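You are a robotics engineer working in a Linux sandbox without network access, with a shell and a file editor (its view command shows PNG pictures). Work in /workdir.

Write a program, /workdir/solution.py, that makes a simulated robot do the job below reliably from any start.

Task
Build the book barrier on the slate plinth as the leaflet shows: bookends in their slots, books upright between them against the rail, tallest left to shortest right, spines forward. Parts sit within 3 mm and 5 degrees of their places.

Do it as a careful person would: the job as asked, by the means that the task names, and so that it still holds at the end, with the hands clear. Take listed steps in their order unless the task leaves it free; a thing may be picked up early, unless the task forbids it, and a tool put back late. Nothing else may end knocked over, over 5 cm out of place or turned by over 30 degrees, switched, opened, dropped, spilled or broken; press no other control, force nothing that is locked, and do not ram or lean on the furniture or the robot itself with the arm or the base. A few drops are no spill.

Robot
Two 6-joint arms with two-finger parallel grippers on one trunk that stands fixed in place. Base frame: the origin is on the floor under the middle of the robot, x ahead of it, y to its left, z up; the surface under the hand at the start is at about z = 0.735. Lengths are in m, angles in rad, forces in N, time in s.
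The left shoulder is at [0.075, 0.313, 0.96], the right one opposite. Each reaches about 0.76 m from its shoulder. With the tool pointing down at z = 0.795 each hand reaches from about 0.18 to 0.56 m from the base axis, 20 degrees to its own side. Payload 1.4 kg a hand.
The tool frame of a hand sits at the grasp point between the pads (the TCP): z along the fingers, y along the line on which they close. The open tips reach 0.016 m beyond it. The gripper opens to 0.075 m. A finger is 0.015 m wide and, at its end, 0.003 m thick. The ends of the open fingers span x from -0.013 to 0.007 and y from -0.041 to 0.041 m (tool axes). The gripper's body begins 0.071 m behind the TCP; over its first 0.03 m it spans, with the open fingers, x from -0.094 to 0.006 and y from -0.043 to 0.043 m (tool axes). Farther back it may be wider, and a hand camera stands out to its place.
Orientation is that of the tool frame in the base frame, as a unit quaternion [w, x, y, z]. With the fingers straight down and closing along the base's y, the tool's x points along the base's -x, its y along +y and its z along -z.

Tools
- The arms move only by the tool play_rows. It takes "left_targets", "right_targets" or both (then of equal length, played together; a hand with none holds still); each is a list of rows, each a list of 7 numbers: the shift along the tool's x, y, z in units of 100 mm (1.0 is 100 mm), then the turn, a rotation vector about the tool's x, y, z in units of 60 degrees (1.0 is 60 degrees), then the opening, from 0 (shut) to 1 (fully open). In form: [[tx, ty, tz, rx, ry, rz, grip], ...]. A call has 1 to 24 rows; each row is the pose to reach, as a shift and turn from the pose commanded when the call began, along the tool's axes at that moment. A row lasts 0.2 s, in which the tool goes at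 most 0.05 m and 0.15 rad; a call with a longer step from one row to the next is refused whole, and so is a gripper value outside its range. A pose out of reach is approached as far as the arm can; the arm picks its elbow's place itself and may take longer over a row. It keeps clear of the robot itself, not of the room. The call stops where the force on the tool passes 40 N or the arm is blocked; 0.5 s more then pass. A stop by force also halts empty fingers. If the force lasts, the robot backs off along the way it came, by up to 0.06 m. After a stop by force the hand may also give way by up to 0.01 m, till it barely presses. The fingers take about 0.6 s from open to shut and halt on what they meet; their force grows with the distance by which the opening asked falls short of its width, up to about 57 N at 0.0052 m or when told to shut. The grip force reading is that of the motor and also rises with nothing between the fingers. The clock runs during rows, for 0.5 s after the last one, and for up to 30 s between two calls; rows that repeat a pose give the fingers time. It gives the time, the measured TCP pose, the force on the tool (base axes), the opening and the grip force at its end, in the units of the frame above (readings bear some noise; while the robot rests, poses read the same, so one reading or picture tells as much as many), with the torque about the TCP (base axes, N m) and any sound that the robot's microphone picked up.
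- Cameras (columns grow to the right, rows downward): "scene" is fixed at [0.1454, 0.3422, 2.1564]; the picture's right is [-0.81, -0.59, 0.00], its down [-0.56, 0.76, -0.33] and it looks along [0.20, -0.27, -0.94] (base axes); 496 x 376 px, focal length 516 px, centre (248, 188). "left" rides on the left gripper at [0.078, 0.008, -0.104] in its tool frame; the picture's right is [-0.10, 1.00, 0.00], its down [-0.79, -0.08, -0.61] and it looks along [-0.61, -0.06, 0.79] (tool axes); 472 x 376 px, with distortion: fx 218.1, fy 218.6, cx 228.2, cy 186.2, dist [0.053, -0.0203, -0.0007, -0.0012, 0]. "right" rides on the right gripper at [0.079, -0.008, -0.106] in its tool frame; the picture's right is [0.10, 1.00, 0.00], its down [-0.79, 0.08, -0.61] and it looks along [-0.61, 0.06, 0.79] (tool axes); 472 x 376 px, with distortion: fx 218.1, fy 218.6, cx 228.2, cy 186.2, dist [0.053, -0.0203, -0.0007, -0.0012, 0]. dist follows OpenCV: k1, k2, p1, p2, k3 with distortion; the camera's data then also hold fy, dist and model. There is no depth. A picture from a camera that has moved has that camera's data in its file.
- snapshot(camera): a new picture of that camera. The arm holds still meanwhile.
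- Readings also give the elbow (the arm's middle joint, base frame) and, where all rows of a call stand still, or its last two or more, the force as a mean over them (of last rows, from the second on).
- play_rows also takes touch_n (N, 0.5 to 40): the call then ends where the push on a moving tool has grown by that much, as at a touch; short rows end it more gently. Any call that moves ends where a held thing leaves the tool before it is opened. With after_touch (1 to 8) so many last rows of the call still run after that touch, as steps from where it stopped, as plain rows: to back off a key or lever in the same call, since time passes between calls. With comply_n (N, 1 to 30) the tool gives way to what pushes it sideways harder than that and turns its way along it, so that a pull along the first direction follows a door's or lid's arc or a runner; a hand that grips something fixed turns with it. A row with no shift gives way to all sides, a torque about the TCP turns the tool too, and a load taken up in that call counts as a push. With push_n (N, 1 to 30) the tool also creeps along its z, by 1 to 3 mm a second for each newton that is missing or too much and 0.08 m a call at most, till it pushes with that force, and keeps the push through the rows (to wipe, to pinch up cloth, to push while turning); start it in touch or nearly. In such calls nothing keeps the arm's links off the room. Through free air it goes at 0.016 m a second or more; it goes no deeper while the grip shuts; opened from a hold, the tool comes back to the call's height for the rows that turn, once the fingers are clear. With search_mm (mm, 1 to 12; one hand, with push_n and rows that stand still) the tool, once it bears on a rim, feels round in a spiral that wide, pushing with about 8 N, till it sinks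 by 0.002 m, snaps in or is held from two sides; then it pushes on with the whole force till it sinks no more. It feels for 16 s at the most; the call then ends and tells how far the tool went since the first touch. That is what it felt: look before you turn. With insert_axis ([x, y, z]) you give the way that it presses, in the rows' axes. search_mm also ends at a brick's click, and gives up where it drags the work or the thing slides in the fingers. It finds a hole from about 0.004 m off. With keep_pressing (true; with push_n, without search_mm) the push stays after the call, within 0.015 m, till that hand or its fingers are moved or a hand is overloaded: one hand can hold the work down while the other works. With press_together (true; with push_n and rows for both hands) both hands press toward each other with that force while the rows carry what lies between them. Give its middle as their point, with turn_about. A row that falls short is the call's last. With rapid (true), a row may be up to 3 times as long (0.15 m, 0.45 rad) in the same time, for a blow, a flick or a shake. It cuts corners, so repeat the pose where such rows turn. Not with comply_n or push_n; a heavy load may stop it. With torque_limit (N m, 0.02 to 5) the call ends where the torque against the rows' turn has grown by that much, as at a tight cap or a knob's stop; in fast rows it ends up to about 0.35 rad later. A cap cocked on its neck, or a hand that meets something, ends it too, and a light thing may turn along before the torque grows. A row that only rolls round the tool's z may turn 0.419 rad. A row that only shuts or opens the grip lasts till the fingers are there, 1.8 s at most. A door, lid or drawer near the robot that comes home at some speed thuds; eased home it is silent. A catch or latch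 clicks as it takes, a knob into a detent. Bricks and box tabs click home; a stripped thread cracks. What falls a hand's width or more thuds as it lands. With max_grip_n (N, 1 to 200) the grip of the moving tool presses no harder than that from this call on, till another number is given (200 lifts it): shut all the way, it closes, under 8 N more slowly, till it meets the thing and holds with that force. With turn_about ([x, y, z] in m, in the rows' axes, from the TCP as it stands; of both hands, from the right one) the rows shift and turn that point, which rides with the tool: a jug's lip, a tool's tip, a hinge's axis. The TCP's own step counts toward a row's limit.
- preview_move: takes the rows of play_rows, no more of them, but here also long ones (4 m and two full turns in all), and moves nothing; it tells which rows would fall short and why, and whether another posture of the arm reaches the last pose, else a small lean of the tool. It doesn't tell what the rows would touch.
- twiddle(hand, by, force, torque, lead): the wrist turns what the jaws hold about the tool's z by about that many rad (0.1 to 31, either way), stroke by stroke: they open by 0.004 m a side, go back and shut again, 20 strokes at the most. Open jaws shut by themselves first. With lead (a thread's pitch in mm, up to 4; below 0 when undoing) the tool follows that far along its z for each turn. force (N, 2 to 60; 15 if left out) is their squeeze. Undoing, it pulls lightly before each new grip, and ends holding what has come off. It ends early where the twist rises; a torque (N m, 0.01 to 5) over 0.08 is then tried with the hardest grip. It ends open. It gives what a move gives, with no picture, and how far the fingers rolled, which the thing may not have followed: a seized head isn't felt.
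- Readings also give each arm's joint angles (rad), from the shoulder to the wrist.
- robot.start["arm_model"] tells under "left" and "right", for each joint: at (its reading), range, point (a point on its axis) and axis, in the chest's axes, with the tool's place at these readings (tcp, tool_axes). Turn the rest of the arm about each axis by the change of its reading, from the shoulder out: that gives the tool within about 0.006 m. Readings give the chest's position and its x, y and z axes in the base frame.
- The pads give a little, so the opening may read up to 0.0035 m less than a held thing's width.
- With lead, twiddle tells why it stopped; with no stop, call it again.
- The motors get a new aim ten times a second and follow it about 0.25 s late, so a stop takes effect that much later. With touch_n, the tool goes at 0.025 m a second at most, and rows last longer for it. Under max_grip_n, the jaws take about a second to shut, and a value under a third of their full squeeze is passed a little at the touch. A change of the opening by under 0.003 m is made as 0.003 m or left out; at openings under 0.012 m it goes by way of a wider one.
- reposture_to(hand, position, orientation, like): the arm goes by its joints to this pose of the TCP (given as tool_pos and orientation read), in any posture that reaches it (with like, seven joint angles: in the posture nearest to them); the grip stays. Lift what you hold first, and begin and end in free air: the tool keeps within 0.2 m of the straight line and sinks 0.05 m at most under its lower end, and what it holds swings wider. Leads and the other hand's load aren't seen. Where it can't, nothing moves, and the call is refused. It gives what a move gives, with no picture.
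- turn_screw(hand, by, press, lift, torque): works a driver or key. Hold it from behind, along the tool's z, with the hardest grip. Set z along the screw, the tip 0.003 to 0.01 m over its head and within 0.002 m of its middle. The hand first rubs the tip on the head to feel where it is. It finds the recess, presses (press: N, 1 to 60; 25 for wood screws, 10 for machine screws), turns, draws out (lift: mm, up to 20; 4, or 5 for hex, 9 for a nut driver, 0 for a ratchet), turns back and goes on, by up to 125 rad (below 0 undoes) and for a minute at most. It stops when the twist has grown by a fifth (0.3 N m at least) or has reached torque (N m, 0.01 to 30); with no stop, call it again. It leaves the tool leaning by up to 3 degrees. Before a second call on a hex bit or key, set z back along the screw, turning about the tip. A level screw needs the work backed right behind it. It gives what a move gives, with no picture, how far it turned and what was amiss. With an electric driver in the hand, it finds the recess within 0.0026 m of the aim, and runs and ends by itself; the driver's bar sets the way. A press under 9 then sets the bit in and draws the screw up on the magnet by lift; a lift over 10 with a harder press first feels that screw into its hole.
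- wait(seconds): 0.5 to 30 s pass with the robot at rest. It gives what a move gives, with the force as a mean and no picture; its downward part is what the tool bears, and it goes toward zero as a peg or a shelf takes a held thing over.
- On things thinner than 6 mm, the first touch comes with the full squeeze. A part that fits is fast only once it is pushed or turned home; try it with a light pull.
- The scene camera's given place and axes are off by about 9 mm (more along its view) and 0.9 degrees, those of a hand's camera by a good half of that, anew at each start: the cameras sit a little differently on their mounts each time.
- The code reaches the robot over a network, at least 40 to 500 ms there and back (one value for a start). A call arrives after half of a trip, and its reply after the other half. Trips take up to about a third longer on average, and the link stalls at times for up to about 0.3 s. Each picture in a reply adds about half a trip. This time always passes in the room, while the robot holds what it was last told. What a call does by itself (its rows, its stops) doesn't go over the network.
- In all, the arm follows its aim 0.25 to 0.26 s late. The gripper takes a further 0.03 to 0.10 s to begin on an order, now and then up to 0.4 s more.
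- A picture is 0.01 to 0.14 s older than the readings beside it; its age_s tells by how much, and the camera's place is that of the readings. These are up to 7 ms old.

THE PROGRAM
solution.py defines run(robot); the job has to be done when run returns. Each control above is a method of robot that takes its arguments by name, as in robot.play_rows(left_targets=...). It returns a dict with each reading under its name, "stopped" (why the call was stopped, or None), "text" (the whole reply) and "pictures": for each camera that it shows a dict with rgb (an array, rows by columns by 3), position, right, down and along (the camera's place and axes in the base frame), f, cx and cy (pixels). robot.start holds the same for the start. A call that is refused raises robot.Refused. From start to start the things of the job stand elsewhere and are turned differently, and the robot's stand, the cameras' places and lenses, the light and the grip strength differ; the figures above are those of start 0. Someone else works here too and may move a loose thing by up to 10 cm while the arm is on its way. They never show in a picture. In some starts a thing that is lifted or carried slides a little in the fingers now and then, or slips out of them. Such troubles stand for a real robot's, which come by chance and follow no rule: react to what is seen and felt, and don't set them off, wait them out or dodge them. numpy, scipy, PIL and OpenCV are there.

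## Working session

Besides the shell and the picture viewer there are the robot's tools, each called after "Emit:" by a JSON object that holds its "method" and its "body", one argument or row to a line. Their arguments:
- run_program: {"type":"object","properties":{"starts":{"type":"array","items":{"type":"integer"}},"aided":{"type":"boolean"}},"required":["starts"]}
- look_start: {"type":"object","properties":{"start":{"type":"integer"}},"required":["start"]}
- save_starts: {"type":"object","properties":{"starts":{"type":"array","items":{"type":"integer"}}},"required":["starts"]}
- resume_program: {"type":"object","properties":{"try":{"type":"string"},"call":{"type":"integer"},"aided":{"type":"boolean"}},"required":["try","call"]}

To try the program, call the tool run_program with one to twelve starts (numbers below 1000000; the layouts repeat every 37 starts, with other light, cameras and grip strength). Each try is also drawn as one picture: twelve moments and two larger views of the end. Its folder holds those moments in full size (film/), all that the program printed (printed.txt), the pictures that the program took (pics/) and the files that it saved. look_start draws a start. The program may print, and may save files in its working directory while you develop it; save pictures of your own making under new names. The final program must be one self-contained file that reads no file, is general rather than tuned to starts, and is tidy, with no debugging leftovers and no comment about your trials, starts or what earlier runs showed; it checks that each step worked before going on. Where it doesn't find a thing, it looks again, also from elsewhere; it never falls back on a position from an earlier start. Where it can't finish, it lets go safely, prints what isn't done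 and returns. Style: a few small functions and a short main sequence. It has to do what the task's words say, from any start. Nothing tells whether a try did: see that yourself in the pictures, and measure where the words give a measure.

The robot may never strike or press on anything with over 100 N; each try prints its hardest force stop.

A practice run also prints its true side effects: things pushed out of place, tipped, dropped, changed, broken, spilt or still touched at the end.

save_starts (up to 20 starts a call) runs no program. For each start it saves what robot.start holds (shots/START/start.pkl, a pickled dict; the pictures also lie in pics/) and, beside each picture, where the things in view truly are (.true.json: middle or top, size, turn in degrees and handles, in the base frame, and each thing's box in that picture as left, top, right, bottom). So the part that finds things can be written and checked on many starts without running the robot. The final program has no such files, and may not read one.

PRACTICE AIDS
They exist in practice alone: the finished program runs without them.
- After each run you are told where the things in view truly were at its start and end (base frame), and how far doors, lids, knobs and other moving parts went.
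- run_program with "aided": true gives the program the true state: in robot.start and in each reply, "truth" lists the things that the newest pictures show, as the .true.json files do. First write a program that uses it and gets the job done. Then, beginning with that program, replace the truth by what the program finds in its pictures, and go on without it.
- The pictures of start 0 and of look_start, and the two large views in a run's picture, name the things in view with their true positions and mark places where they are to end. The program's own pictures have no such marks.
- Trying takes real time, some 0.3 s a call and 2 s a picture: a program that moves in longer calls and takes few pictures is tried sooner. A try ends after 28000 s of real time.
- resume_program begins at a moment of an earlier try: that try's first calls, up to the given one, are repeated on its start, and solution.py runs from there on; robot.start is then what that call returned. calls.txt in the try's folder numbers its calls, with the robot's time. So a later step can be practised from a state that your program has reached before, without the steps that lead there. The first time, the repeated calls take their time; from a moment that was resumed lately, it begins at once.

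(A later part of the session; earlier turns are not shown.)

```bash
cd /workdir && sed -n 290,398p dev/core.py
```

```text
def camera_frame(picture):
    axes = np.transpose([picture["right"], picture["down"], picture["along"]])
    return frame(picture["position"], Rotation.from_matrix(axes).as_rotvec())


def colour_match(seen, paint):
    """From 0 to 1: whether these are the paint's colours, in more or less light and gloss."""
    hue, own = np.diff(seen), np.diff(paint)
    strength = ((hue * own).sum(-1) / ((own * own).sum(-1) + 1e-9)).clip(0.65, 1.35)
    off_hue = norm(hue - strength[..., None] * own, axis=-1) / (0.022 + 0.08 * norm(own, axis=-1))
    off_light = np.log((seen.mean(-1) + 0.1) / (paint.mean(-1) + 0.1)) / 0.33
    return np.exp(-0.5 * (off_hue ** 2 + off_light ** 2))


class View:
    """A picture of a hand camera."""

    def __init__(self, arm, picture, arms):
        self.arm, self.placed, rgb = arm, False, picture["rgb"].astype(np.float32)
        self.focal = np.array([picture["f"], picture.get("fy", picture["f"])])
        self.centre, self.dist = np.array([picture["cx"], picture["cy"]]) - 0.5, picture.get("dist", [0] * 5)
        if arm.white is None:
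            pixels = rgb.reshape(-1, 3)
            arm.white = np.median(pixels[pixels.sum(1) > np.percentile(pixels.sum(1), 75)], axis=0)
        self.image = cv2.GaussianBlur(rgb / arm.white.astype(np.float32), (0, 0), 0.6)
        self.colours = cv2.medianBlur(self.image, 3)
        grey = np.log(self.image.mean(2) + 0.1)
        self.detail = grey - gaussian_filter1d(grey, 4, axis=0)
        self.cover(arms)

    def cover(self, arms):
        """Marks the pixels that the hands leave free."""
        self.update()
        self.free = np.ones(self.image.shape[:2], np.uint8)
        for other in arms:
            for corners in other.solids():
                points = carry(other.tool(), corners)
                if (carry(inv(self.T), points)[:, 2] > 0.01).all():
                    cv2.fillConvexPoly(self.free, cv2.convexHull(self.project(points).astype(np.int32)), 0)
        self.free = cv2.erode(self.free, np.ones((9, 9), np.uint8))

    def update(self):
        self.T = self.arm.tool() @ self.arm.mount @ frame(self.arm.state[20:23], self.arm.state[23:])

    def project(self, points):
        local = (points - self.T[:3, 3]) @ self.T[:3, :3]
        x, y = np.moveaxis(local[..., :2] / np.maximum(local[..., 2:], 1e-3), -1, 0).clip(-9, 9)
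        k1, k2, p1, p2, k3 = self.dist
        r = np.minimum(x * x + y * y, 2.2)
        gain = 1 + r * (k1 + r * (k2 + r * k3))
        bent = [x * gain + 2 * p1 * x * y + p2 * (r + 2 * x * x), y * gain + p1 * (r + 2 * y * y) + 2 * p2 * x * y]
        return np.stack(bent, -1) * self.focal + self.centre

    def shows(self, pixels, masked=True):
        """Which of these pixels lie in the picture and are not covered by a hand."""
        height, width = self.free.shape
        u, v = np.moveaxis(pixels.round().astype(int), -1, 0)
        inside = (u > 3) & (u < width - 4) & (v > 3) & (v < height - 4)
        return inside & ((self.free[v * inside, u * inside] > 0) | (not masked))

    def visible(self, points, others):
        hidden = [other.hides(self.T[:3, 3], points) for other in others]
        return ~np.any(hidden, axis=0) if hidden else np.ones(len(points), bool)

    def likeness(self, spots, poses, others=()):
        """For each pose of these spots: how well their colours match where they show, and what share shows."""
        points = spots[:, :3] @ poses[:, :3, :3].transpose(0, 2, 1) + poses[:, None, :3, 3]
        sight = self.T[:3, 3] - points
        area = (spots[:, 3:6] @ poses[:, :3, :3].transpose(0, 2, 1) * sight).sum(2).clip(0) / norm(sight, axis=2)
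        pixels = self.project(points)
        shown = self.shows(pixels) & (area > 0)
        shown[shown] = self.visible(points[shown], others)
        u, v = np.moveaxis((pixels * shown[..., None]).round().astype(int), -1, 0)
        match = colour_match(self.colours[v, u], spots[:, 6:])
        seen = (area * shown).sum(1) + 1e-12
        return (match * area * shown).sum(1) / seen, seen / (area.sum(1) + 1e-9)

    def pattern(self, points):
        """The picture's fine detail at these points, scaled to length 1 along the last axis."""
        detail = cv2.remap(self.detail, self.project(points).astype(np.float32), None, cv2.INTER_LINEAR)
        return detail / (norm(detail, axis=-1, keepdims=True) + 1e-9)

    def edges(self, part, others):
        """The part's visible edge points: pixels, normals, and how a twist moves them along their normals."""
        T = part.pose()
        sight = carry(inv(T), self.T[:3, 3]) - part.edges[:, :3]
        faces = (np.einsum("nd,nkd->nk", sight, part.edges[:, 6:12].reshape(-1, 2, 3)) > 0).sum(1)
        facing = (faces >= part.edges[:, 12]) & (faces <= part.edges[:, 13])
        points, along = carry(T, part.edges[:, :3]), part.edges[:, 3:6] @ T[:3, :3].T
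        pixels = self.project(points)
        run = np.cumsum(norm(np.diff(pixels, axis=0, prepend=pixels[:1]), axis=1)) // 5
        shown = self.shows(pixels, bool(part.hulls)) & (norm(sight, axis=1) > (0.085 if part.hulls else 0))
        keep = np.flatnonzero(facing & shown & (np.diff(run, prepend=-1) > 0))
        keep = keep[self.visible(points[keep], [o for o in others if o is not part or len(o.hulls) > 1])]
        points, pixels = points[keep], pixels[keep]
        slopes = np.stack([self.project(points + 1e-5 * axis) - pixels for axis in np.eye(3)], 1) / 1e-5
        tangents = np.einsum("nk,nkd->nd", along[keep], slopes)
        normals = tangents[:, ::-1] * (-1, 1) / (norm(tangents, axis=1)[:, None] + 1e-9)
        pull = np.einsum("nkd,nd->nk", slopes, normals)
        return pixels, normals, np.c_[pull, np.cross(points, pull)], part.edge_ids[keep]

    def contrast(self, pixels, normals, reach):
        """The strength of edges across each normal, at half-pixel steps from -reach to reach."""
        steps = np.arange(-reach - 1, reach + 1.1, 0.5)[:, None]
        tangents, profile = normals[:, ::-1] * (1, -1), 0
        for side in (-3, -1.5, 0, 1.5, 3):
            at = ((pixels + side * tangents)[:, None] + steps * normals[:, None]).astype(np.float32)
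            profile += cv2.remap(self.image, at, None, cv2.INTER_LINEAR, borderMode=cv2.BORDER_REPLICATE) / 5
        return norm(profile[:, 4:] - profile[:, :-4], axis=2)
```

```bash
cd /workdir && cat dev/dbg.py && cat dev/build.sh && cat dev/sum.py && ls runs | tail -30
```

```text
import pickle, time, os, sys, glob, re
np.set_printoptions(precision=4,suppress=True,linewidth=200)
def load(path):
    out=[]
    with open(path+'/log.pkl','rb') as f:
        while True:
            try: out.append(pickle.load(f))
            except Exception: return out
class Logged:
    def __init__(s,robot):
        s.robot=robot; s.start=robot.start; s.Refused=robot.Refused; s.f=open('log.pkl','wb'); s.n=0
        pickle.dump(('start',{},robot.start),s.f)
    def note(s,**kw): pickle.dump(('note',kw,None),s.f); s.f.flush()
    def __getattr__(s,name):
        def call(**kw):
            r=getattr(s.robot,name)(**kw); s.n+=1; s.last=r
            pickle.dump((name,kw,r),s.f); s.f.flush()
            return r
        return call
class Fake:
    def __init__(s,start): s.start=start
def shots(path):
    log=load(path); last=log[0][2]; out=[]
    for n,kw,r in log[1:]:
        if r is None: continue
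        if n=='snapshot': out.append((kw['camera'],r['pictures'][kw['camera']],last))
        elif 'left_tool_pos' in r: last=r
    return log[0][2],out
def layout(n):
    n%=37; dx,dy=(0,0) if n in (0,2,10,14,29) else (.05,0) if n in (1,9,13,16,19,21,26) else (.05,.05) if n in (22,27,32) else (0,.05)
    at=dict(black=(.437,-.249),white=(.437,.338),green=(.437,-.371),yellow=(.437,.216),blue=(.425,.399),pink=(.425,-.31),brown=(.425,.277),orange=(.425,-.188),plinth=(.43,.014),board=(.505,.014))
    at['left bookend']=(.6,.284); at['right bookend']=(.6,-.256)
    return {k:np.array([x+dx,y+dy]) for k,(x,y) in at.items()}
def draw(W,view,parts=None,s=2,gamma=0.7,text=''):
    im=cv2.resize((255*np.clip(view.image[:,:,::-1]*0.85,0,1)**gamma).astype(np.uint8),None,fx=s,fy=s,interpolation=cv2.INTER_CUBIC)
    for c in cv2.findContours(1-view.free,cv2.RETR_LIST,cv2.CHAIN_APPROX_SIMPLE)[0]: cv2.polylines(im,[(c*s).astype(np.int32)],True,(255,120,0),1)
    parts=W.known() if parts is None else parts
    if parts:
        px,nn,J,sh,bl,ow=W.outlines(view,parts)
        if len(px):
            off,w=view.nearest_edges(px,nn,2)
            for uv,n,w_,o in zip(px,nn,w,off):
                t=np.array([n[1],-n[0]])*1.2; a=((uv-t+.5)*s-.5)*16; b=((uv+t+.5)*s-.5)*16
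                cv2.line(im,tuple(a.astype(int)),tuple(b.astype(int)),(0,255,0) if w_>0.3 and abs(o)<0.8 else (0,0,255),1,cv2.LINE_AA,4)
    im=im[::-1,::-1].copy(); cv2.putText(im,text,(5,18),0,0.6,(0,255,255),1,cv2.LINE_AA); return im
def sheet(ims,ncol,path):
    ims=list(ims)
    while len(ims)%ncol: ims.append(np.zeros_like(ims[0]))
    cv2.imwrite(path,np.vstack([np.hstack(ims[i:i+ncol]) for i in range(0,len(ims),ncol)]))
LOG=None
def say(*a):
    global LOG
    if LOG is None: LOG=open('notes.txt','w')
    LOG.write(' '.join(map(str,a))+'\n'); LOG.flush()
def mmdeg(T): return np.round(coords(T)*np.repeat([1000,1/DEG],3),1)
def instrument():

    look0=World.look; move0=Arm.move; count=[0]
    def look(self,arm,*a,**k):
        v=look0(self,arm,*a,**k); n=self.robot.n
        cv2.imwrite(f'v{n:03d}.jpg',draw(self,v,text=f'{n} {arm.side}'),[1,88])
        say(f'#{n} look {arm.side} placed={v.placed}',' '.join(f'{p.name[:3]}{p.name[-1]}:{p.shown}/{p.fit:.2f}/{getattr(p,"match",0):.2f}'+('' if p.sure else '?') for p in self.known() if p.shown>8 and len(v.edges(p,self.known())[0])>8))
        self.robot.note(n=n,x=self.x.copy(),P=self.P.astype(np.float32),parts={p.name:(p.T,p.holder and p.holder.side,p.known,p.sure) for p in self.parts.values()},white=arm.white)
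        return v
    def play(self,aim,*a,**k):
        try: play0(self,aim,*a,**k)
        finally:
            T=self.tool(); goal=GOAL.pop(self.side,None)
            e='' if goal is None else f'err {np.round((T[:3,3]-goal[:3,3])*1000,1)} {np.round(coords(T@inv(goal))[3:]/DEG,1)}'
            extra=[l for l in self.reply['text'].splitlines() if not l.startswith(('time_s','left_','right_','chest','left joints','right joints','truth'))]
            say(f'#{self.robot.n} {self.side[0]} at {np.round(T[:3,3]*1000,1)}',e,'F',self.read('contact_force'),'g',self.read('grip_width'),*[l[:200] for l in extra])
    def move(self,goal,*a,**k): GOAL[self.side]=goal; move0(self,goal,*a,**k)
    def nudge(self,goal,*a,**k): GOAL[self.side]=goal; nudge0(self,goal,*a,**k)
    play0=Arm.play; nudge0=Arm.nudge; GOAL={}
    World.look=look; Arm.move=move; Arm.play=play; Arm.nudge=nudge
def checkpoint(W,name):
    r=W.robot; W.robot=None
    for a in W.arms.values(): a.robot=None
    st=dict(x=W.x.copy(),P=W.P.copy(),n=r.n,
        parts={k:{f:(v.side if f=='holder' and v else vars(v) if f=='imprint' and v else v) for f,v in vars(p).items() if f not in('edges','edge_ids','hulls','spots','state','index','size')} for k,p in W.parts.items()},
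        arms={k:{f:v for f,v in vars(a).items() if f not in('robot','state','index','outline')} for k,a in W.arms.items()},start=r.start)
    pickle.dump(st,open(f'ck_{name}.pkl','wb')); say(f'checkpoint {name} at call {r.n}')
    W.robot=r
    for a in W.arms.values(): a.robot=r
def restore(robot,path):
    st=pickle.load(open(path,'rb')); robot.start=st['start']; robot.n=st['n']; W=World(robot); W.x[:]=st['x']; W.P=st['P']
    for k,d in st['arms'].items(): vars(W.arms[k]).update(d)
    for k,d in st['parts'].items():
        vars(W.parts[k]).update(d); W.parts[k].holder=W.arms.get(d['holder'])
        if d.get('imprint'): W.parts[k].imprint=Imprint.__new__(Imprint); vars(W.parts[k].imprint).update(d['imprint'])
    return W
def truth_poses(reply):
    out={}
    t=reply.get('truth') or []
    if isinstance(t,dict): t=[x for v in t.values() for x in (v if isinstance(v,list) else [v])]
    for t in t:
        if not isinstance(t,dict) or 'name' not in t: continue
        n=t['name']
        if 'bookend' in n: k='left bookend' if t['centre'][1]>0.04 else 'right bookend'
        elif 'pocket' in n: k=n.split()[0]
        elif 'plinth' in n: k='plinth'
        else: continue
        out[k]=t
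    return out
TRUE={}
def compare(W,names=None):
    T=truth_poses(W.robot.last); 
    if 'plinth' in T: TRUE['plinth']=T['plinth']
    m=re.search(r'start(\d+)$',os.getcwd())
    if m and 'plinth' not in TRUE: TRUE['plinth']=dict(centre=[*layout(int(m[1]))['plinth'],0.77])
    if 'plinth' not in TRUE or not W.parts['plinth'].known: return
    o=np.array(TRUE['plinth']['centre'])*(1,1,0)+(0,0,BOARD_Z); back=inv(W.parts['plinth'].pose())
    for k,t in T.items():
        p=W.parts[k]
        if k=='plinth' or not p.known or (names and k not in names): continue
        E=back@p.pose(); c=carry(E,np.array([0,0,p.size[2]/2])); tr=np.array(t['centre'])-o
        say(f'      {k}: est {np.round(c*1000,1)} rot {mmdeg(E)[3:]}  true {np.round(tr*1000)} yaw {(t["yaw"]+180)%180-90:.1f} tilt {t["tilt"]}  diff {np.round((c-tr)*1000,1)}')
def replay(path):
    """yields (n, W, view) for each logged look, with the state after that look"""
    log=load(path); start=log[0][2]
    if 'left' not in start.get('pictures',{}) or 'right' not in start['pictures']: start=pickle.load(open(sorted(glob.glob(path+'/ck_*.pkl'))[0],'rb'))['start']
    W=World(Fake(start)); last={s:start for s in W.arms}; snap=None
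    for name,kw,r in log[1:]:
        if name=='snapshot': snap=(kw['camera'],r)
        elif name=='note':
            W.x[:]=kw['x']; W.P=kw['P'].astype(float)
            for k,(T,h,known,sure) in kw['parts'].items(): p=W.parts[k]; p.T,p.holder,p.known,p.sure=T,W.arms.get(h),known,sure
            for s,a in W.arms.items(): a.reply=last[s]; a.seen_at=a.joints()
            a=W.arms[snap[0]]; a.white=kw['white']; v=View(a,snap[1]['pictures'][snap[0]],W.arms.values()); v.reply=snap[1]
            yield kw['n'],W,v
        elif 'left_tool_pos' in r:
            for s in W.arms:
                if s+'_targets' in kw: last[s]=r

def hooks():
    g=globals(); instrument()
    def wrap(name,before=None,after=None):
        f=g[name]
        def w(*a,**k):
            say('>>',name,*[x.name for x in a if isinstance(x,Part)])
            if before: before(*a)
            try: r=f(*a,**k)
            except Trouble as t:
                say('!!',name,t); raise
            if after: after(*a)
            return r
        g[name]=w
    def done(W,part):
        say('== done',part.name,np.round(offset(W,part),1),f'cpu {time.process_time():.0f} wall {time.time()-T0:.0f}'); checkpoint(W,part.name.split()[0])
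    wrap('install',after=done)
    for n in ('survey','inspect','grip_book','grip_end','pick_up','bring','set_down','push','line_up','insert','put_back','let_go'): wrap(n)
    wrap('review',after=lambda W:[say('== review',k,np.round(offset(W,W.parts[k]),1),W.parts[k].fixed,W.parts[k].shown,round(W.parts[k].fit,2)) for k in PLACES])
    look1=World.look
    def look(self,arm,target=None,*a,**k):
        v=look1(self,arm,target,*a,**k)
        for p in self.known():
            if p.holder is arm or p is target:
                if self.plinth.known and abs(offset(self,p)[1])<40: say('      off',p.name,np.round(offset(self,p),1))
                compare(self,[p.name])
        return v
    World.look=look
    find0=Imprint.find
    def find(self,view,part):
        was=inv(view.arm.tool())@part.pose(); r=find0(self,view,part)
        say(f'      imprint {r[0]:.2f}','' if r[1] is None else f'SLID {mmdeg(inv(was)@r[1])}'); return r
    Imprint.find=find
    search0=search
    def srch(views,part,others):
        r=search0(views,part,others); say('      search',part.name,[(round(float(m),2),*np.round(T[:2,3],3).tolist()) for m,T in r]); return r
    g['search']=srch
    p0=print
    def pr(*a,**k): p0(*a,**k); say('PRINT',*a)
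    g['print']=pr
T0=time.time()
#!/bin/bash
# build.sh final | debug
cd /workdir
cat dev/core.py dev/task.py > dev/final.py
if [ "$1" = final ]; then cp dev/final.py solution.py; else
{ cat dev/final.py; echo; cat dev/dbg.py; cat <<'EOT'
_run=run
def run(robot):
    hooks(); _run(Logged(robot))
EOT
} > solution.py; fi
python -m py_compile solution.py && wc -l solution.py
"""summary of the notes of a batch"""
import re,sys,glob,numpy as np
for d in sorted(glob.glob(f'/workdir/runs/{sys.argv[1]}_start*'),key=lambda p:int(p.split('start')[1])):
    L=open(d+'/notes.txt').read().splitlines()
    done=[(l.split('[')[0][8:].strip(),np.array(l.split('[')[1].split(']')[0].split(),float)) for l in L if l.startswith('== done')]
    rev=[np.array(l.split('[')[1].split(']')[0].split(),float) for l in L if l.startswith('== review')]
    big=[l for l in L if 'SLID' in l and np.abs(np.array(l.split('[')[1].split(']')[0].split(),float)).max()>3]
    n=lambda k:sum(l.startswith('>> '+k) for l in L)
    print(d.split('/')[-1],'survey',n('survey'),'inspect',n('inspect'),'bring',n('bring'),'slides',len(big),'min imprint',min([float(l.split()[1]) for l in L if l.strip().startswith('imprint')]+[1]),
      'max done',np.abs([o for _,o in done]).max(0) if done else '', 'max review',np.abs(rev).max(0) if rev else '',[l for l in L if 'wall' in l][-1].split(']')[1] if done else '')
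    for i,l in enumerate(L):
        if l.startswith('PRINT') and 'barrier stands' not in l: print('    ',i,l[:150])
025_start19
025_start20
025_start21
025_start29
025_start4
025_start69
026_start12
026_start16
026_start18
026_start19
026_start22
026_start23
026_start24
026_start25
026_start26
026_start28
026_start30
026_start4
027_start12
027_start19
027_start31
027_start33
027_start34
027_start35
027_start36
027_start37
027_start38
027_start39
027_start40
027_start59
```

```bash
cd /workdir && cp dev/core.py dev/core_027.py && cp dev/task.py dev/task_027.py && python dev/sum.py 027 | cut -c1-220; cat dev/a7.py; python dev/a7.py 027 | tail -30
```

```text
027_start12 survey 1 inspect 15 bring 10 slides 3 min imprint 0.36 max done [0.2 1.3 1.  0.1 0.3 0.2] max review [1.2 1.8 1.2 0.1 0.4 0.4]  cpu 202 wall 1881
     57 PRINT Starting over with the left bookend: stopped in row 8 (left hand): the held thing left the tool; the commanded pose is now the measured one.
     82 PRINT Starting over with the left bookend: the left bookend has slipped in the fingers.
     98 PRINT Starting over with the left bookend: the left bookend is not where it was.
027_start19 survey 1 inspect 12 bring 10 slides 4 min imprint 0.78 max done [0.  1.1 1.  0.2 0.4 0.3] max review [1.4 2.2 1.1 0.1 0.5 0.7]  cpu 221 wall 1872
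027_start31 survey 1 inspect 13 bring 10 slides 7 min imprint 0.25 max done [0.3 1.  0.9 0.  0.1 0.3] max review [1.6 1.6 1.1 0.  0.5 0.5]  cpu 187 wall 1752
     446 PRINT Starting over with the yellow: the yellow has slipped in the fingers.
027_start33 survey 1 inspect 14 bring 12 slides 5 min imprint 0.18 max done [0.  0.9 0.8 0.1 0.2 0.3] max review [1.4 1.4 1.1 0.1 0.6 0.5]  cpu 216 wall 1951
     325 PRINT Starting over with the black: the black has slipped in the fingers.
     946 PRINT Starting over with the brown: stopped in row 8 (left hand): the held thing left the tool; the commanded pose is now the measured one.
027_start34 survey 1 inspect 14 bring 11 slides 2 min imprint 0.19 max done [0.1 1.  0.8 0.2 0.3 0.3] max review [1.  1.5 1.1 0.1 0.5 0.6]  cpu 193 wall 1802
     135 PRINT Starting over with the black: the black has slipped in the fingers.
     979 PRINT Starting over with the right bookend: stopped in row 16 (right hand): the held thing left the tool; the commanded pose is now the measured one.
027_start35 survey 1 inspect 12 bring 10 slides 0 min imprint 0.92 max done [0.1 0.9 0.6 0.1 0.5 0.4] max review [1.3 2.5 1.1 0.1 0.6 0.5]  cpu 189 wall 1730
027_start36 survey 2 inspect 9 bring 0 slides 0 min imprint 1 max done  max review  
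     55 PRINT Starting over with the left bookend: the left bookend is not where it was.
     68 PRINT Starting over with the left bookend: the left bookend is not where it was.
     81 PRINT Starting over with the left bookend: the left bookend is not where it was.
     94 PRINT Starting over with the left bookend: the left bookend is not where it was.
     106 PRINT Starting over with the left bookend: the left bookend is not where it was.
     151 PRINT Starting over with the left bookend: the left bookend is not where it was.
     153 PRINT Stopped: the left bookend could not be placed.
     156 PRINT Not seen in place: left bookend, black, white, green, yellow, blue, pink, brown, orange, right bookend.
027_start37 survey 1 inspect 8 bring 1 slides 1 min imprint 0.77 max done  max review  
     156 PRINT Starting over with the left bookend: the left bookend does not go into its slot.
     178 PRINT Starting over with the left bookend: the left bookend is not where it was.
     190 PRINT Starting over with the left bookend: the left bookend is not where it was.
     202 PRINT Starting over with the left bookend: the left bookend is not where it was.
     214 PRINT Starting over with the left bookend: the left bookend is not where it was.
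     226 PRINT Starting over with the left bookend: the left bookend is not where it was.
     228 PRINT Stopped: the left bookend could not be placed.
     231 PRINT Not seen in place: left bookend, black, white, green, yellow, blue, pink, brown, orange, right bookend.
027_start38 survey 1 inspect 13 bring 11 slides 0 min imprint 0.84 max done [0.  0.8 1.  0.1 0.1 0.2] max review [1.5 2.3 1.2 0.1 0.6 0.4]  cpu 192 wall 1791
     603 PRINT Starting over with the blue: the blue is not where it was.
027_start39 survey 1 inspect 13 bring 11 slides 3 min imprint 0.2 max done [0.2 0.8 0.9 0.3 0.4 0.2] max review [1.8 2.2 1.2 0.2 0.6 0.4]  cpu 184 wall 1846
     273 PRINT Starting over with the white: the white has slipped in the fingers.
027_start40 survey 1 inspect 12 bring 10 slides 0 min imprint 0.87 max done [0.2 1.  0.7 0.3 0.3 0.2] max review [1.3 2.2 1.1 0.1 0.5 0.7]  cpu 205 wall 1958
027_start59 survey 1 inspect 4 bring 2 slides 0 min imprint 0.67 max done [0.  0.4 0.7 0.  0.2 0.2] max review   cpu 71 wall 728
     309 PRINT Starting over with the white: the right arm finds no free way.
     310 PRINT Starting over with the white: the right arm finds no free way.
     311 PRINT Starting over with the white: the right arm finds no free way.
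     312 PRINT Starting over with the white: the right arm finds no free way.
     313 PRINT Starting over with the white: the right arm finds no free way.
     314 PRINT Starting over with the white: the right arm finds no free way.
     316 PRINT Stopped: the white could not be placed.
     317 PRINT Not seen in place: white, green, yellow, blue, pink, brown, orange, right bookend.
# fit/match of the target at inspect / confirm looks, split by whether the estimate was right
import re,sys,glob,numpy as np
from collections import defaultdict
S=defaultdict(list); X=defaultdict(list)
for pat in sys.argv[1:]:
  for d in sorted(glob.glob(f'/workdir/runs/{pat}_start*')):
    L=open(d+'/notes.txt').read().splitlines(); step=None
    for i,l in enumerate(L):
        if l.startswith('>> '): step=l[3:].split(' ',1)
        if l.startswith('== done') and 'bookend' not in l: X[l.split()[2]].append(float(l.split('[')[1].split()[0]))
        if ' look ' in l and step and step[0] in('inspect','grip_book','grip_end') and len(step)>1:
            n=step[1]; m=re.search(n[:3]+n[-1]+r':(\d+)/([\d.]+)/([\d.]+)(\??)',l)
            df=[x for x in L[i+1:i+4] if x.strip().startswith(n+': est')]
            if m and df:
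                e=np.array(df[0].split('diff [')[1].rstrip(']').split(),float); tr=np.array(df[0].split('true [')[1].split(']')[0].split(),float)
                row=abs(tr[1])<130 and tr[0]<20
                S[(step[0],'end' if 'end' in n else n if n in('white','black') else 'book','row' if row else 'free','ok' if np.abs(e).max()<12 else 'WRONG')].append((float(m[2]),float(m[3]),int(m[1])))
for k in sorted(S):
    v=np.array(S[k]); print(k,len(v),'fit',np.percentile(v[:,0],[0,5,50,100]).round(2),'match',np.percentile(v[:,1],[0,5,50,100]).round(2),'shown',v[:,2].min())
for k,v in X.items(): print(k,np.round(np.median(v),2),np.round(np.percentile(v,[0,15,85,100]),1))
('grip_book', 'black', 'free', 'ok') 11 fit [0.65 0.66 0.79 0.86] match [0.14 0.15 0.21 0.24] shown 103.0
('grip_book', 'black', 'row', 'ok') 13 fit [0.61 0.62 0.65 0.76] match [0.13 0.17 0.23 0.31] shown 102.0
('grip_book', 'book', 'free', 'ok') 56 fit [0.65 0.72 0.83 0.94] match [0.2  0.23 0.34 0.55] shown 83.0
('grip_book', 'book', 'row', 'ok') 26 fit [0.61 0.63 0.86 0.95] match [0.04 0.06 0.18 0.38] shown 87.0
('grip_book', 'white', 'free', 'ok') 10 fit [0.82 0.83 0.87 0.9 ] match [0.12 0.15 0.24 0.38] shown 106.0
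('grip_book', 'white', 'row', 'ok') 5 fit [0.87 0.88 0.9  0.92] match [0.15 0.16 0.18 0.27] shown 103.0
('grip_end', 'end', 'free', 'ok') 34 fit [0.74 0.85 0.92 0.96] match [0.31 0.41 0.7  0.85] shown 13.0
('inspect', 'black', 'free', 'ok') 22 fit [0.62 0.65 0.74 0.86] match [0.37 0.39 0.47 0.56] shown 107.0
('inspect', 'black', 'row', 'ok') 1 fit [0.75 0.75 0.75 0.75] match [0.33 0.33 0.33 0.33] shown 109.0
('inspect', 'book', 'free', 'WRONG') 1 fit [0.32 0.32 0.32 0.32] match [0.07 0.07 0.07 0.07] shown 105.0
('inspect', 'book', 'free', 'ok') 64 fit [0.67 0.7  0.78 0.87] match [0.51 0.54 0.64 0.78] shown 96.0
('inspect', 'book', 'row', 'ok') 1 fit [0.7 0.7 0.7 0.7] match [0.4 0.4 0.4 0.4] shown 108.0
('inspect', 'end', 'free', 'WRONG') 4 fit [0.27 0.3  0.69 0.94] match [0.01 0.03 0.26 0.52] shown 60.0
('inspect', 'end', 'free', 'ok') 37 fit [0.58 0.7  0.89 0.96] match [0.46 0.55 0.79 0.9 ] shown 28.0
('inspect', 'white', 'free', 'WRONG') 1 fit [0.34 0.34 0.34 0.34] match [0.63 0.63 0.63 0.63] shown 142.0
('inspect', 'white', 'free', 'ok') 15 fit [0.72 0.74 0.77 0.81] match [0.33 0.35 0.61 0.77] shown 106.0
black 0.0 [0. 0. 0. 0.]
white 0.0 [0. 0. 0. 0.]
green 0.0 [0. 0. 0. 0.]
yellow 0.0 [0. 0. 0. 0.]
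blue 0.0 [0. 0. 0. 0.]
pink 0.0 [0. 0. 0. 0.]
brown 0.0 [0. 0. 0. 0.]
orange 0.0 [0. 0. 0. 0.]
```

```bash
cd /workdir && sed -n 40,70p runs/027_start36/notes.txt | cut -c1-200; echo ......; sed -n 60,180p runs/027_start37/notes.txt | cut -c1-190
```

```text
>> inspect left bookend
#23 l at [384.  327.2 974.7] err [-2.1 -1.2  1.4] [0.1 0.3 0. ] F [-1.   0.6 -0.6] g 0.0749
#24 l at [532.8 331.5 958.4] err [ 1.9 -1.2 -0.6] [-0.1  0.   0.1] F [-2.3 -0.1  0. ] g 0.0749
#25 look left placed=True whie:37/0.92/0.16 yelw:35/0.91/0.35 lefd:68/0.93/0.55?
      left bookend: est [175.3 268.9  82.5] rot [ 0.   0.  -5.8]  true [170. 270.  82.] yaw 0.0 tilt 0  diff [ 5.3 -1.1  0.5]
      search left bookend [(0.45, 0.571, 0.333), (0.42, 0.611, 0.335), (0.12, 0.627, 0.093)]
#26 l at [514.9 331.8 958.8] err [ 3.8 -1.1 -0.2] [-0.2  0.4  0.2] F [0.9 0.6 0.6] g 0.0749
#27 look left placed=True whie:66/0.96/0.28 yelw:63/0.96/0.35 lefd:68/0.91/0.58
      left bookend: est [172.6 270.3  82.5] rot [0.  0.  0.1]  true [170. 270.  82.] yaw 0.0 tilt 0  diff [2.6 0.3 0.5]
>> grip_end left bookend
#28 l at [575.4 334.5 917.5] err [7.2 0.5 3.5] [-0.1 -0.5 -0.1] F [ 0.6 -0.7  0. ] g 0.0749
#29 l at [566.6 334.3 907.5] err [-1.7  0.3 -6.5] [-0.1  0.9 -0. ] F [ 0.6  0.3 -0.6] g 0.0749
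#30 l at [567.2 333.9 914.1] err [-1.1 -0.1  0.1] [0.1 0.  0.1] F [0.9 0.1 0.3] g 0.0749
#31 look left placed=False lefd:83/0.95/0.47?
      left bookend: est [172.7 270.3  82.5] rot [0.  0.  0.1]  true [170. 270.  82.] yaw 0.0 tilt 0  diff [2.7 0.3 0.5]
!! grip_end the left bookend is not where it was
PRINT Starting over with the left bookend: the left bookend is not where it was.
#32 l at [568.9 334.1 960.9] err [ 1.4 -0.2 -2.1] [-0.1  0.3  0.1] F [2.  0.9 0.1] g 0.0749
#33 l at [ 302.4  378.4 1027.7] err [ 2.4 -1.6 -2.3] [ 0.2 -0.3 -0. ] F [0.1 0.  0.2] g 0.0749
#34 r at [ 298.1 -379.5 1030.9] err [-1.9  0.5  0.9] [-0.   0.1 -0.2] F [1.6 0.1 1. ] g 0.0749
>> inspect left bookend
#35 l at [528.1 333.5 960.1] err [-0.1 -0.5  1.1] [-0.2 -0.3  0.1] F [-1.  -0.3  0.4] g 0.0749
#36 look left placed=True whie:43/0.97/0.19 yelw:40/0.94/0.34 lefd:68/0.92/0.57
      left bookend: est [172.8 270.6  82.5] rot [0.  0.  0.1]  true [170. 270.  82.] yaw 0.0 tilt 0  diff [2.8 0.6 0.5]
>> grip_end left bookend
#37 l at [565.9 334.1 916.3] err [-2.5 -0.2  2.3] [-0.2  0.2 -0.1] F [ 0.  -0.2 -0.4] g 0.0749
#38 look left placed=False lefd:83/0.95/0.43?
      left bookend: est [172.8 270.6  82.5] rot [0.  0.  0.1]  true [170. 270.  82.] yaw 0.0 tilt 0  diff [2.8 0.6 0.5]
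!! grip_end the left bookend is not where it was
PRINT Starting over with the left bookend: the left bookend is not where it was.
#39 l at [564.5 334.3 961.3] err [-1.7  0.1 -1.7] [-0.1  0.3 -0. ] F [-4.1 -0.1  0.1] g 0.0749
......
>> insert left bookend
>> bring left bookend
#35 l at [612.8 282.5 950.4] err [ 2.5 -1.  -3.7] [ 0.1 -0.4  0. ] F [-0.3  0.6 -5.5] g 0.0177
      imprint 0.96 
#36 look left placed=False lefd:70/0.95/0.89?
      left bookend: est [175.2 271.5 132.3] rot [ 0.2 -0.6 -0.8]  true [173. 270. 128.] yaw 0.0 tilt 0  diff [2.2 1.5 4.3]
#37 l at [569.4 139.6 952.6] err [ 1.5 -0.7 -1.5] [ 0.2 -0.1 -0.3] F [ 0.4  0.3 -6.5] g 0.0177
      imprint 0.95 
#38 look left placed=False lefd:71/0.80/0.90?
      off left bookend [136.7   9.6  41.2   0.2  -0.3  -0.6]
      left bookend: est [131.5 128.7 134.7] rot [ 0.2 -0.3 -0.6]  true [129. 128. 131.] yaw 0.0 tilt 0  diff [2.5 0.7 3.7]
#39 l at [570.4 140.  974.2] err [ 2.6 -0.3 -3.5] [ 0.2 -0.2 -0. ] F [ 0.7 -0.7 -5.9] g 0.0177
      imprint 0.96 
#40 look left placed=False lefd:71/0.77/0.90?
      off left bookend [137.7   9.8  62.5   0.3  -0.3  -0.4]
      left bookend: est [132.5 128.8 156. ] rot [ 0.3 -0.3 -0.4]  true [130. 128. 152.] yaw 0.0 tilt 0  diff [2.5 0.8 4. ]
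#41 l at [427.1 155.8 976.7] err [ 1.6 -1.3 -1. ] [ 0.1 -0.1 -0. ] F [ 0.6  0.4 -5.3] g 0.0177
      imprint 0.95 
#42 look left placed=True plih:77/0.90/0.63 whie:37/0.73/0.38 yelw:110/0.74/0.51 bron:70/0.80/0.51 lefd:71/0.91/0.79?
      off left bookend [-7.9 24.7 63.  -0.3  0.4  0.1]
      left bookend: est [-12.1 144.6 156.5] rot [-0.3  0.4  0.1]  true [-13. 145. 156.] yaw 1.0 tilt 0  diff [ 0.9 -0.4  0.5]
#43 l at [426.8 157.7 955.6] err [1.4 0.6 5. ] [-0.4 -0.6  0.3] F [-0.6  1.  -4.3] g 0.0177
      imprint 0.94 
#44 look left placed=True plih:77/0.88/0.53 whie:33/0.76/0.38 yelw:125/0.74/0.57 bron:78/0.80/0.57 lefd:72/0.89/0.83?
      off left bookend [-5.5 24.  44.5 -0.5 -0.6  0.1]
      left bookend: est [-11.2 144.1 137.9] rot [-0.5 -0.6  0.1]  true [-12. 144. 138.] yaw 1.0 tilt 1  diff [ 0.8  0.1 -0.1]
#45 l at [437.  166.3 946.7] err [ 0.2 -0.9  2.9] [ 0.2 -0.8  0.1] F [-1.  -0.5 -6. ] g 0.0177
      imprint 0.90 SLID [ 2.6 -0.   0.7  0.  -1.5  0. ]
#46 look left placed=True plih:92/0.82/0.46 whie:28/0.82/0.31 yelw:137/0.67/0.54 bron:76/0.84/0.55 lefd:71/0.89/0.84?
      off left bookend [-3.5 14.4 37.  -7.7  1.8  0. ]
      left bookend: est [ -5.6 144.8 129.7] rot [-7.7  1.8  0. ]  true [ -7. 145. 130.] yaw 1.0 tilt 8  diff [ 1.4 -0.2 -0.3]
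#47 l at [438.9 158.5 933.4] err [0.7 0.5 2.2] [ 0.  -0.7 -0. ] F [-1.  -0.9 -5.1] g 0.0177
#48 l at [438.1 148.4 930.8] err [-0.2  0.4  1.7] [-0.1 -0.5  0. ] F [-0.2  0.7 -5.6] g 0.0177
#49 l at [437.1 148.2 926.2] err [-1.2  0.2  2. ] [ 0.2  0.  -0. ] F [-0.3  0.  -2.6] g 0.0177
#50 l at [437.5 151.7 923.3] err [-0.8  1.4  1.9] [0.  0.3 0.3] F [ 1.2 -1.2  0.3] g 0.0177
      imprint 0.80 SLID [ 4.1 -0.  -1.6  0.  -2.4  0. ]
#51 look left placed=True plih:104/0.85/0.65 whie:18/0.88/0.46 yelw:166/0.70/0.66 bron:50/0.80/0.44 lefd:71/0.85/0.84?
      off left bookend [-4.9 -1.  14.4 -7.3  2.2  0.3]
      left bookend: est [ -6.6 128.9 107.1] rot [-7.3  2.2  0.3]  true [ -6. 129. 104.] yaw 1.0 tilt 8  diff [-0.6 -0.1  3.1]
#52 l at [430.4 159.2 930.8] err [ -7.    9.3 -11.9] [2.8 2.2 0.7] F [-1.1  1.3 -5.5] g 0.0177
#53 l at [441.6 166.5 944. ] err [ 2.1 -0.6 -0.6] [ 0.2 -0.4  0.1] F [ 0.5 -1.  -5.1] g 0.0177
      imprint 0.79 
#54 look left placed=True plih:85/0.87/0.52 whie:29/0.84/0.22 yelw:142/0.74/0.53 bron:82/0.83/0.56 lefd:72/0.84/0.88?
      off left bookend [-4.9 16.5 33.  -7.5  3.9  0.4]
      left bookend: est [ -4.1 146.7 125.6] rot [-7.5  3.9  0.4]  true [ -4. 146. 123.] yaw 1.0 tilt 9  diff [-0.1  0.7  2.6]
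#55 l at [441.7 158.5 938. ] err [2.6 0.5 5.5] [ 0.1 -1.  -0. ] F [ 0.   0.6 -4.7] g 0.0177
#56 l at [439.  147.  931.7] err [-0.   2.   1.1] [ 0.1 -0.4  0.2] F [-0.3  0.1 -5.5] g 0.0177
#57 l at [438.3 146.6 926.8] err [-0.7  1.5  1.2] [0.4 0.1 0. ] F [-0.7  1.1 -4. ] g 0.0177
#58 l at [438.  151.6 922.6] err [-1.   1.3 -0.2] [0.3 0.3 0.1] F [-0.2 -2.3 -3.4] g 0.0177
      imprint 0.79 
#59 look left placed=True plih:103/0.85/0.72 whie:15/0.98/0.49 yelw:166/0.70/0.64 bron:50/0.78/0.42 lefd:71/0.85/0.91?
      off left bookend [-8.8 -0.5 14.4 -6.9  4.1 -0.1]
      left bookend: est [ -7.7 128.9 107. ] rot [-6.9  4.1 -0.1]  true [ -8. 129. 104.] yaw 0.0 tilt 8  diff [ 0.3 -0.1  3. ]
#60 l at [433.3 157.  930.8] err [ -4.8   7.7 -11.1] [2.3 1.6 0.9] F [-1.  -1.1 -4.2] g 0.0177
#61 l at [440.2 165.9 943. ] err [ 1.4 -1.1 -1.6] [ 0.3 -0.2  0.2] F [-0.4 -1.2 -5.6] g 0.0177
      imprint 0.78 
#62 look left placed=True plih:86/0.81/0.54 whie:28/0.82/0.21 yelw:140/0.73/0.55 bron:81/0.85/0.52 lefd:72/0.85/0.89?
      off left bookend [-6.4 16.4 32.3 -7.5  4.1  0.5]
      left bookend: est [ -5.4 146.5 124.9] rot [-7.5  4.1  0.5]  true [ -6. 146. 122.] yaw 1.0 tilt 9  diff [0.6 0.5 2.9]
#63 l at [440.7 158.6 937.2] err [2.1 0.5 4.6] [-0.1 -0.7 -0. ] F [ 0.  -0.6 -4.4] g 0.0177
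#64 l at [438.8 151.8 932.2] err [0.3 1.7 1.6] [ 0.3 -0.3  0.1] F [-0.2  0.4 -5.5] g 0.0177
#65 l at [437.7 151.2 925.5] err [-0.8  1.1 -0.1] [ 0.1  0.1 -0. ] F [ 1.2 -0.3 -4.8] g 0.0177
#66 l at [436.9 151.6 922.3] err [-1.6  1.3 -0.5] [0.2 0.3 0.1] F [ 0.2 -2.1 -2.2] g 0.0177
      imprint 0.78 SLID [-1.1  0.   0.4 -0.  -0.5  0. ]
#67 look left placed=True plih:106/0.88/0.66 whie:15/0.96/0.39 yelw:165/0.70/0.65 bron:51/0.79/0.43 lefd:70/0.88/0.87?
      off left bookend [-10.2  -0.3  15.8  -7.1   4.1  -0. ]
      left bookend: est [ -9.  129.3 108.5] rot [-7.1  4.1 -0. ]  true [ -9. 129. 104.] yaw 0.0 tilt 8  diff [-0.   0.3  4.5]
#68 l at [432.5 159.5 931.2] err [ -4.4   9.8 -10.9] [2.6 1.5 0.8] F [-0.1 -1.1 -5.2] g 0.0177
#69 l at [440.6 165.9 942.8] err [ 1.8 -0.9 -0.6] [ 0.1 -0.3  0.1] F [ 0.4  0.6 -5.5] g 0.0177
      imprint 0.77 SLID [ 0.4 -0.  -0.7  0.  -1.1  0. ]
#70 look left placed=True plih:85/0.84/0.56 whie:27/0.84/0.21 yelw:143/0.75/0.55 bron:79/0.82/0.55 lefd:69/0.92/0.89?
      off left bookend [-4.7 16.2 33.1 -7.6  3.4  0.4]
      left bookend: est [ -4.7 146.6 125.7] rot [-7.6  3.4  0.4]  true [ -5. 146. 122.] yaw 1.0 tilt 9  diff [0.3 0.6 3.7]
#71 l at [442.5 159.2 936.1] err [3.2 1.4 5.1] [ 0.1 -0.9  0. ] F [ 0.5  0.8 -5.4] g 0.0177
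#72 l at [440.  142.5 930.9] err [0.7 1.6 1.8] [-0.  -0.6 -0.3] F [-1.2 -0.1 -5.4] g 0.0177
#73 l at [439.3 142.9 927.3] err [-0.1  2.1  3.3] [ 0.2 -0.1  0. ] F [-0.9  0.5 -3.2] g 0.0177
#74 l at [439.8 151.5 922.4] err [0.5 1.4 1.2] [ 0.6 -0.3  0.3] F [ 0.  -3.4 -2.6] g 0.0177
      imprint 0.79 SLID [-2.8  0.  -0.8  0.   0.4 -0. ]
#75 look left placed=True plih:105/0.90/0.62 whie:15/0.99/0.45 yelw:167/0.73/0.64 bron:48/0.76/0.48 lefd:70/0.86/0.84?
      off left bookend [-8.1 -0.1 15.2 -6.8  4.5  0.1]
      left bookend: est [ -6.4 129.  107.9] rot [-6.8  4.5  0.1]  true [ -6. 129. 104.] yaw 0.0 tilt 8  diff [-0.4  0.   3.9]
#76 l at [435.4 162.1 930.6] err [ -4.3  13.1 -10.8] [3.4 1.6 0.9] F [-0.2 -0.9 -4.8] g 0.0177
#77 l at [440.9 165.9 944.1] err [ 2.3 -0.9  0.6] [ 0.1 -0.4  0.1] F [ 1.4 -0.5 -4.1] g 0.0177
      imprint 0.78 SLID [ 0.7 -0.  -1.   0.  -1.1  0. ]
#78 look left placed=True plih:87/0.87/0.49 whie:28/0.84/0.16 yelw:140/0.74/0.55 bron:81/0.82/0.52 lefd:69/0.91/0.86?
      off left bookend [-3.5 16.  34.5 -7.7  3.1  0.4]
      left bookend: est [ -3.9 146.5 127.1] rot [-7.7  3.1  0.4]  true [ -4. 146. 123.] yaw 1.0 tilt 8  diff [0.1 0.5 4.1]
#79 l at [441.3 158.2 933.9] err [2.4 0.3 2.5] [-0.1 -0.6 -0.1] F [-0.9  0.2 -5.6] g 0.0177
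#80 l at [439.8 135.2 931.6] err [0.8 0.4 2.2] [-0.  -0.4 -0. ] F [-0.3  0.5 -6.4] g 0.0177
#81 l at [439.2 136.  928. ] err [0.2 1.2 3.6] [ 0.1 -0.2  0. ] F [-2.6  1.6 -2.1] g 0.0177
#82 l at [439.6 151.  922.5] err [0.6 0.9 0.9] [0.3 0.1 0.4] F [ 1.8 -2.3 -4. ] g 0.0177
      imprint 0.78 SLID [ 1.1 -0.  -0.7  0.  -1.4  0. ]
#83 look left placed=True plih:102/0.85/0.61 whie:15/0.94/0.48 yelw:167/0.72/0.63 bron:51/0.79/0.45 lefd:69/0.88/0.79?
      off left bookend [-5.  -0.2 15.3 -6.9  2.9  0.3]
      left bookend: est [ -5.7 129.2 108.1] rot [-6.9  2.9  0.3]  true [ -5. 129. 104.] yaw 0.0 tilt 8  diff [-0.7  0.2  4.1]
#84 l at [436.1 160.  930.8] err [ -3.6  10.6 -10.8] [2.4 1.5 1.2] F [ 0.8 -0.8 -5.3] g 0.0177
!! insert the left bookend does not go into its slot
PRINT Starting over with the left bookend: the left bookend does not go into its slot.
>> put_back left bookend
#85 l at [438.5 160.2 976.7] err [ 2.3  0.2 -1. ] [ 0.3 -0.2 -0. ] F [-0.1  0.  -7.1] g 0.0177
#86 l at [576.6 160.3 981.7] err [ 2.1 -0.9  4. ] [-0.3 -1.1  0.2] F [-0.7  0.4 -5.5] g 0.0177
#87 l at [615.2 322.7 979.9] err [2.3 0.3 5.9] [ 0.3 -1.3  0.2] F [-3.2 -0.1 -5.8] g 0.0177
#88 l at [613.9 323.5 927. ] err [1.  1.1 7.3] [ 0.2 -1.1  0.1] F [-3.2 -1.3 -5.8] g 0.0177
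#89 l at [607.4 322.2 904.8] err [-5.5 -0.2  5.2] [0.1 0.9 0.1] F [-1.4  0.4  4.1] g 0.0177
#90 l at [607.3 321.7 906.1] err [-0.1 -0.5  1.3] [ 0.  -0.1  0. ] F [ 3.8 -0.1  1. ] g 0.0177
>> let_go left bookend
#91 l at [607.2 322.2 905.5]  F [-0.6 -0.3  0.5] g 0.0338
#92 l at [606.7 322.8 955.6] err [-0.5  0.5 -7.6] [-0.   0.5  0.1] F [-0.2  0.5 -0.8] g 0.0338
#93 l at [ 299.7  382.  1029.9] err [-0.3  2.  -0.1] [-0.   0.1 -0.2] F [ 0.2 -1.2 -0.1] g 0.0746
#94 r at [ 301.9 -380.8 1025.6] err [ 1.9 -0.8 -4.4] [0.2 0.1 0. ] F [-0.1 -1.2 -0.3] g 0.0749
>> inspect left bookend
#95 l at [519.8 323.4 958.8] err [-3.9  1.1 -0.2] [ 0.1  0.  -0.1] F [-0.9 -0.3  0.4] g 0.0746
#96 look left placed=True whie:62/0.58/0.51 yelw:23/0.90/0.85 blue:22/0.87/0.01 bron:20/0.92/0.00 lefd:28/0.87/0.84
      left bookend: est [160.9 313.5  82.5] rot [ 0.   0.  -0.1]  true [159. 313.  82.] yaw 0.0 tilt 0  diff [1.9 0.5 0.5]
>> grip_end left bookend
#97 l at [559.8 327.6 913.1] err [-1.6  2.5 -0.9] [0.2 0.2 0.4] F [-1.1  0.5 -0.1] g 0.0746
#98 look left placed=False 
      left bookend: est [160.9 313.5  82.5] rot [ 0.   0.  -0.1]  true [159. 313.  82.] yaw 0.0 tilt 0  diff [1.9 0.5 0.5]
!! grip_end the left bookend is not where it was
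PRINT Starting over with the left bookend: the left bookend is not where it was.
#99 l at [558.6 327.5 958.2] err [-1.4  0.2 -4.9] [-0.1  0.3 -0. ] F [1.1 0.4 0.1] g 0.0746
```

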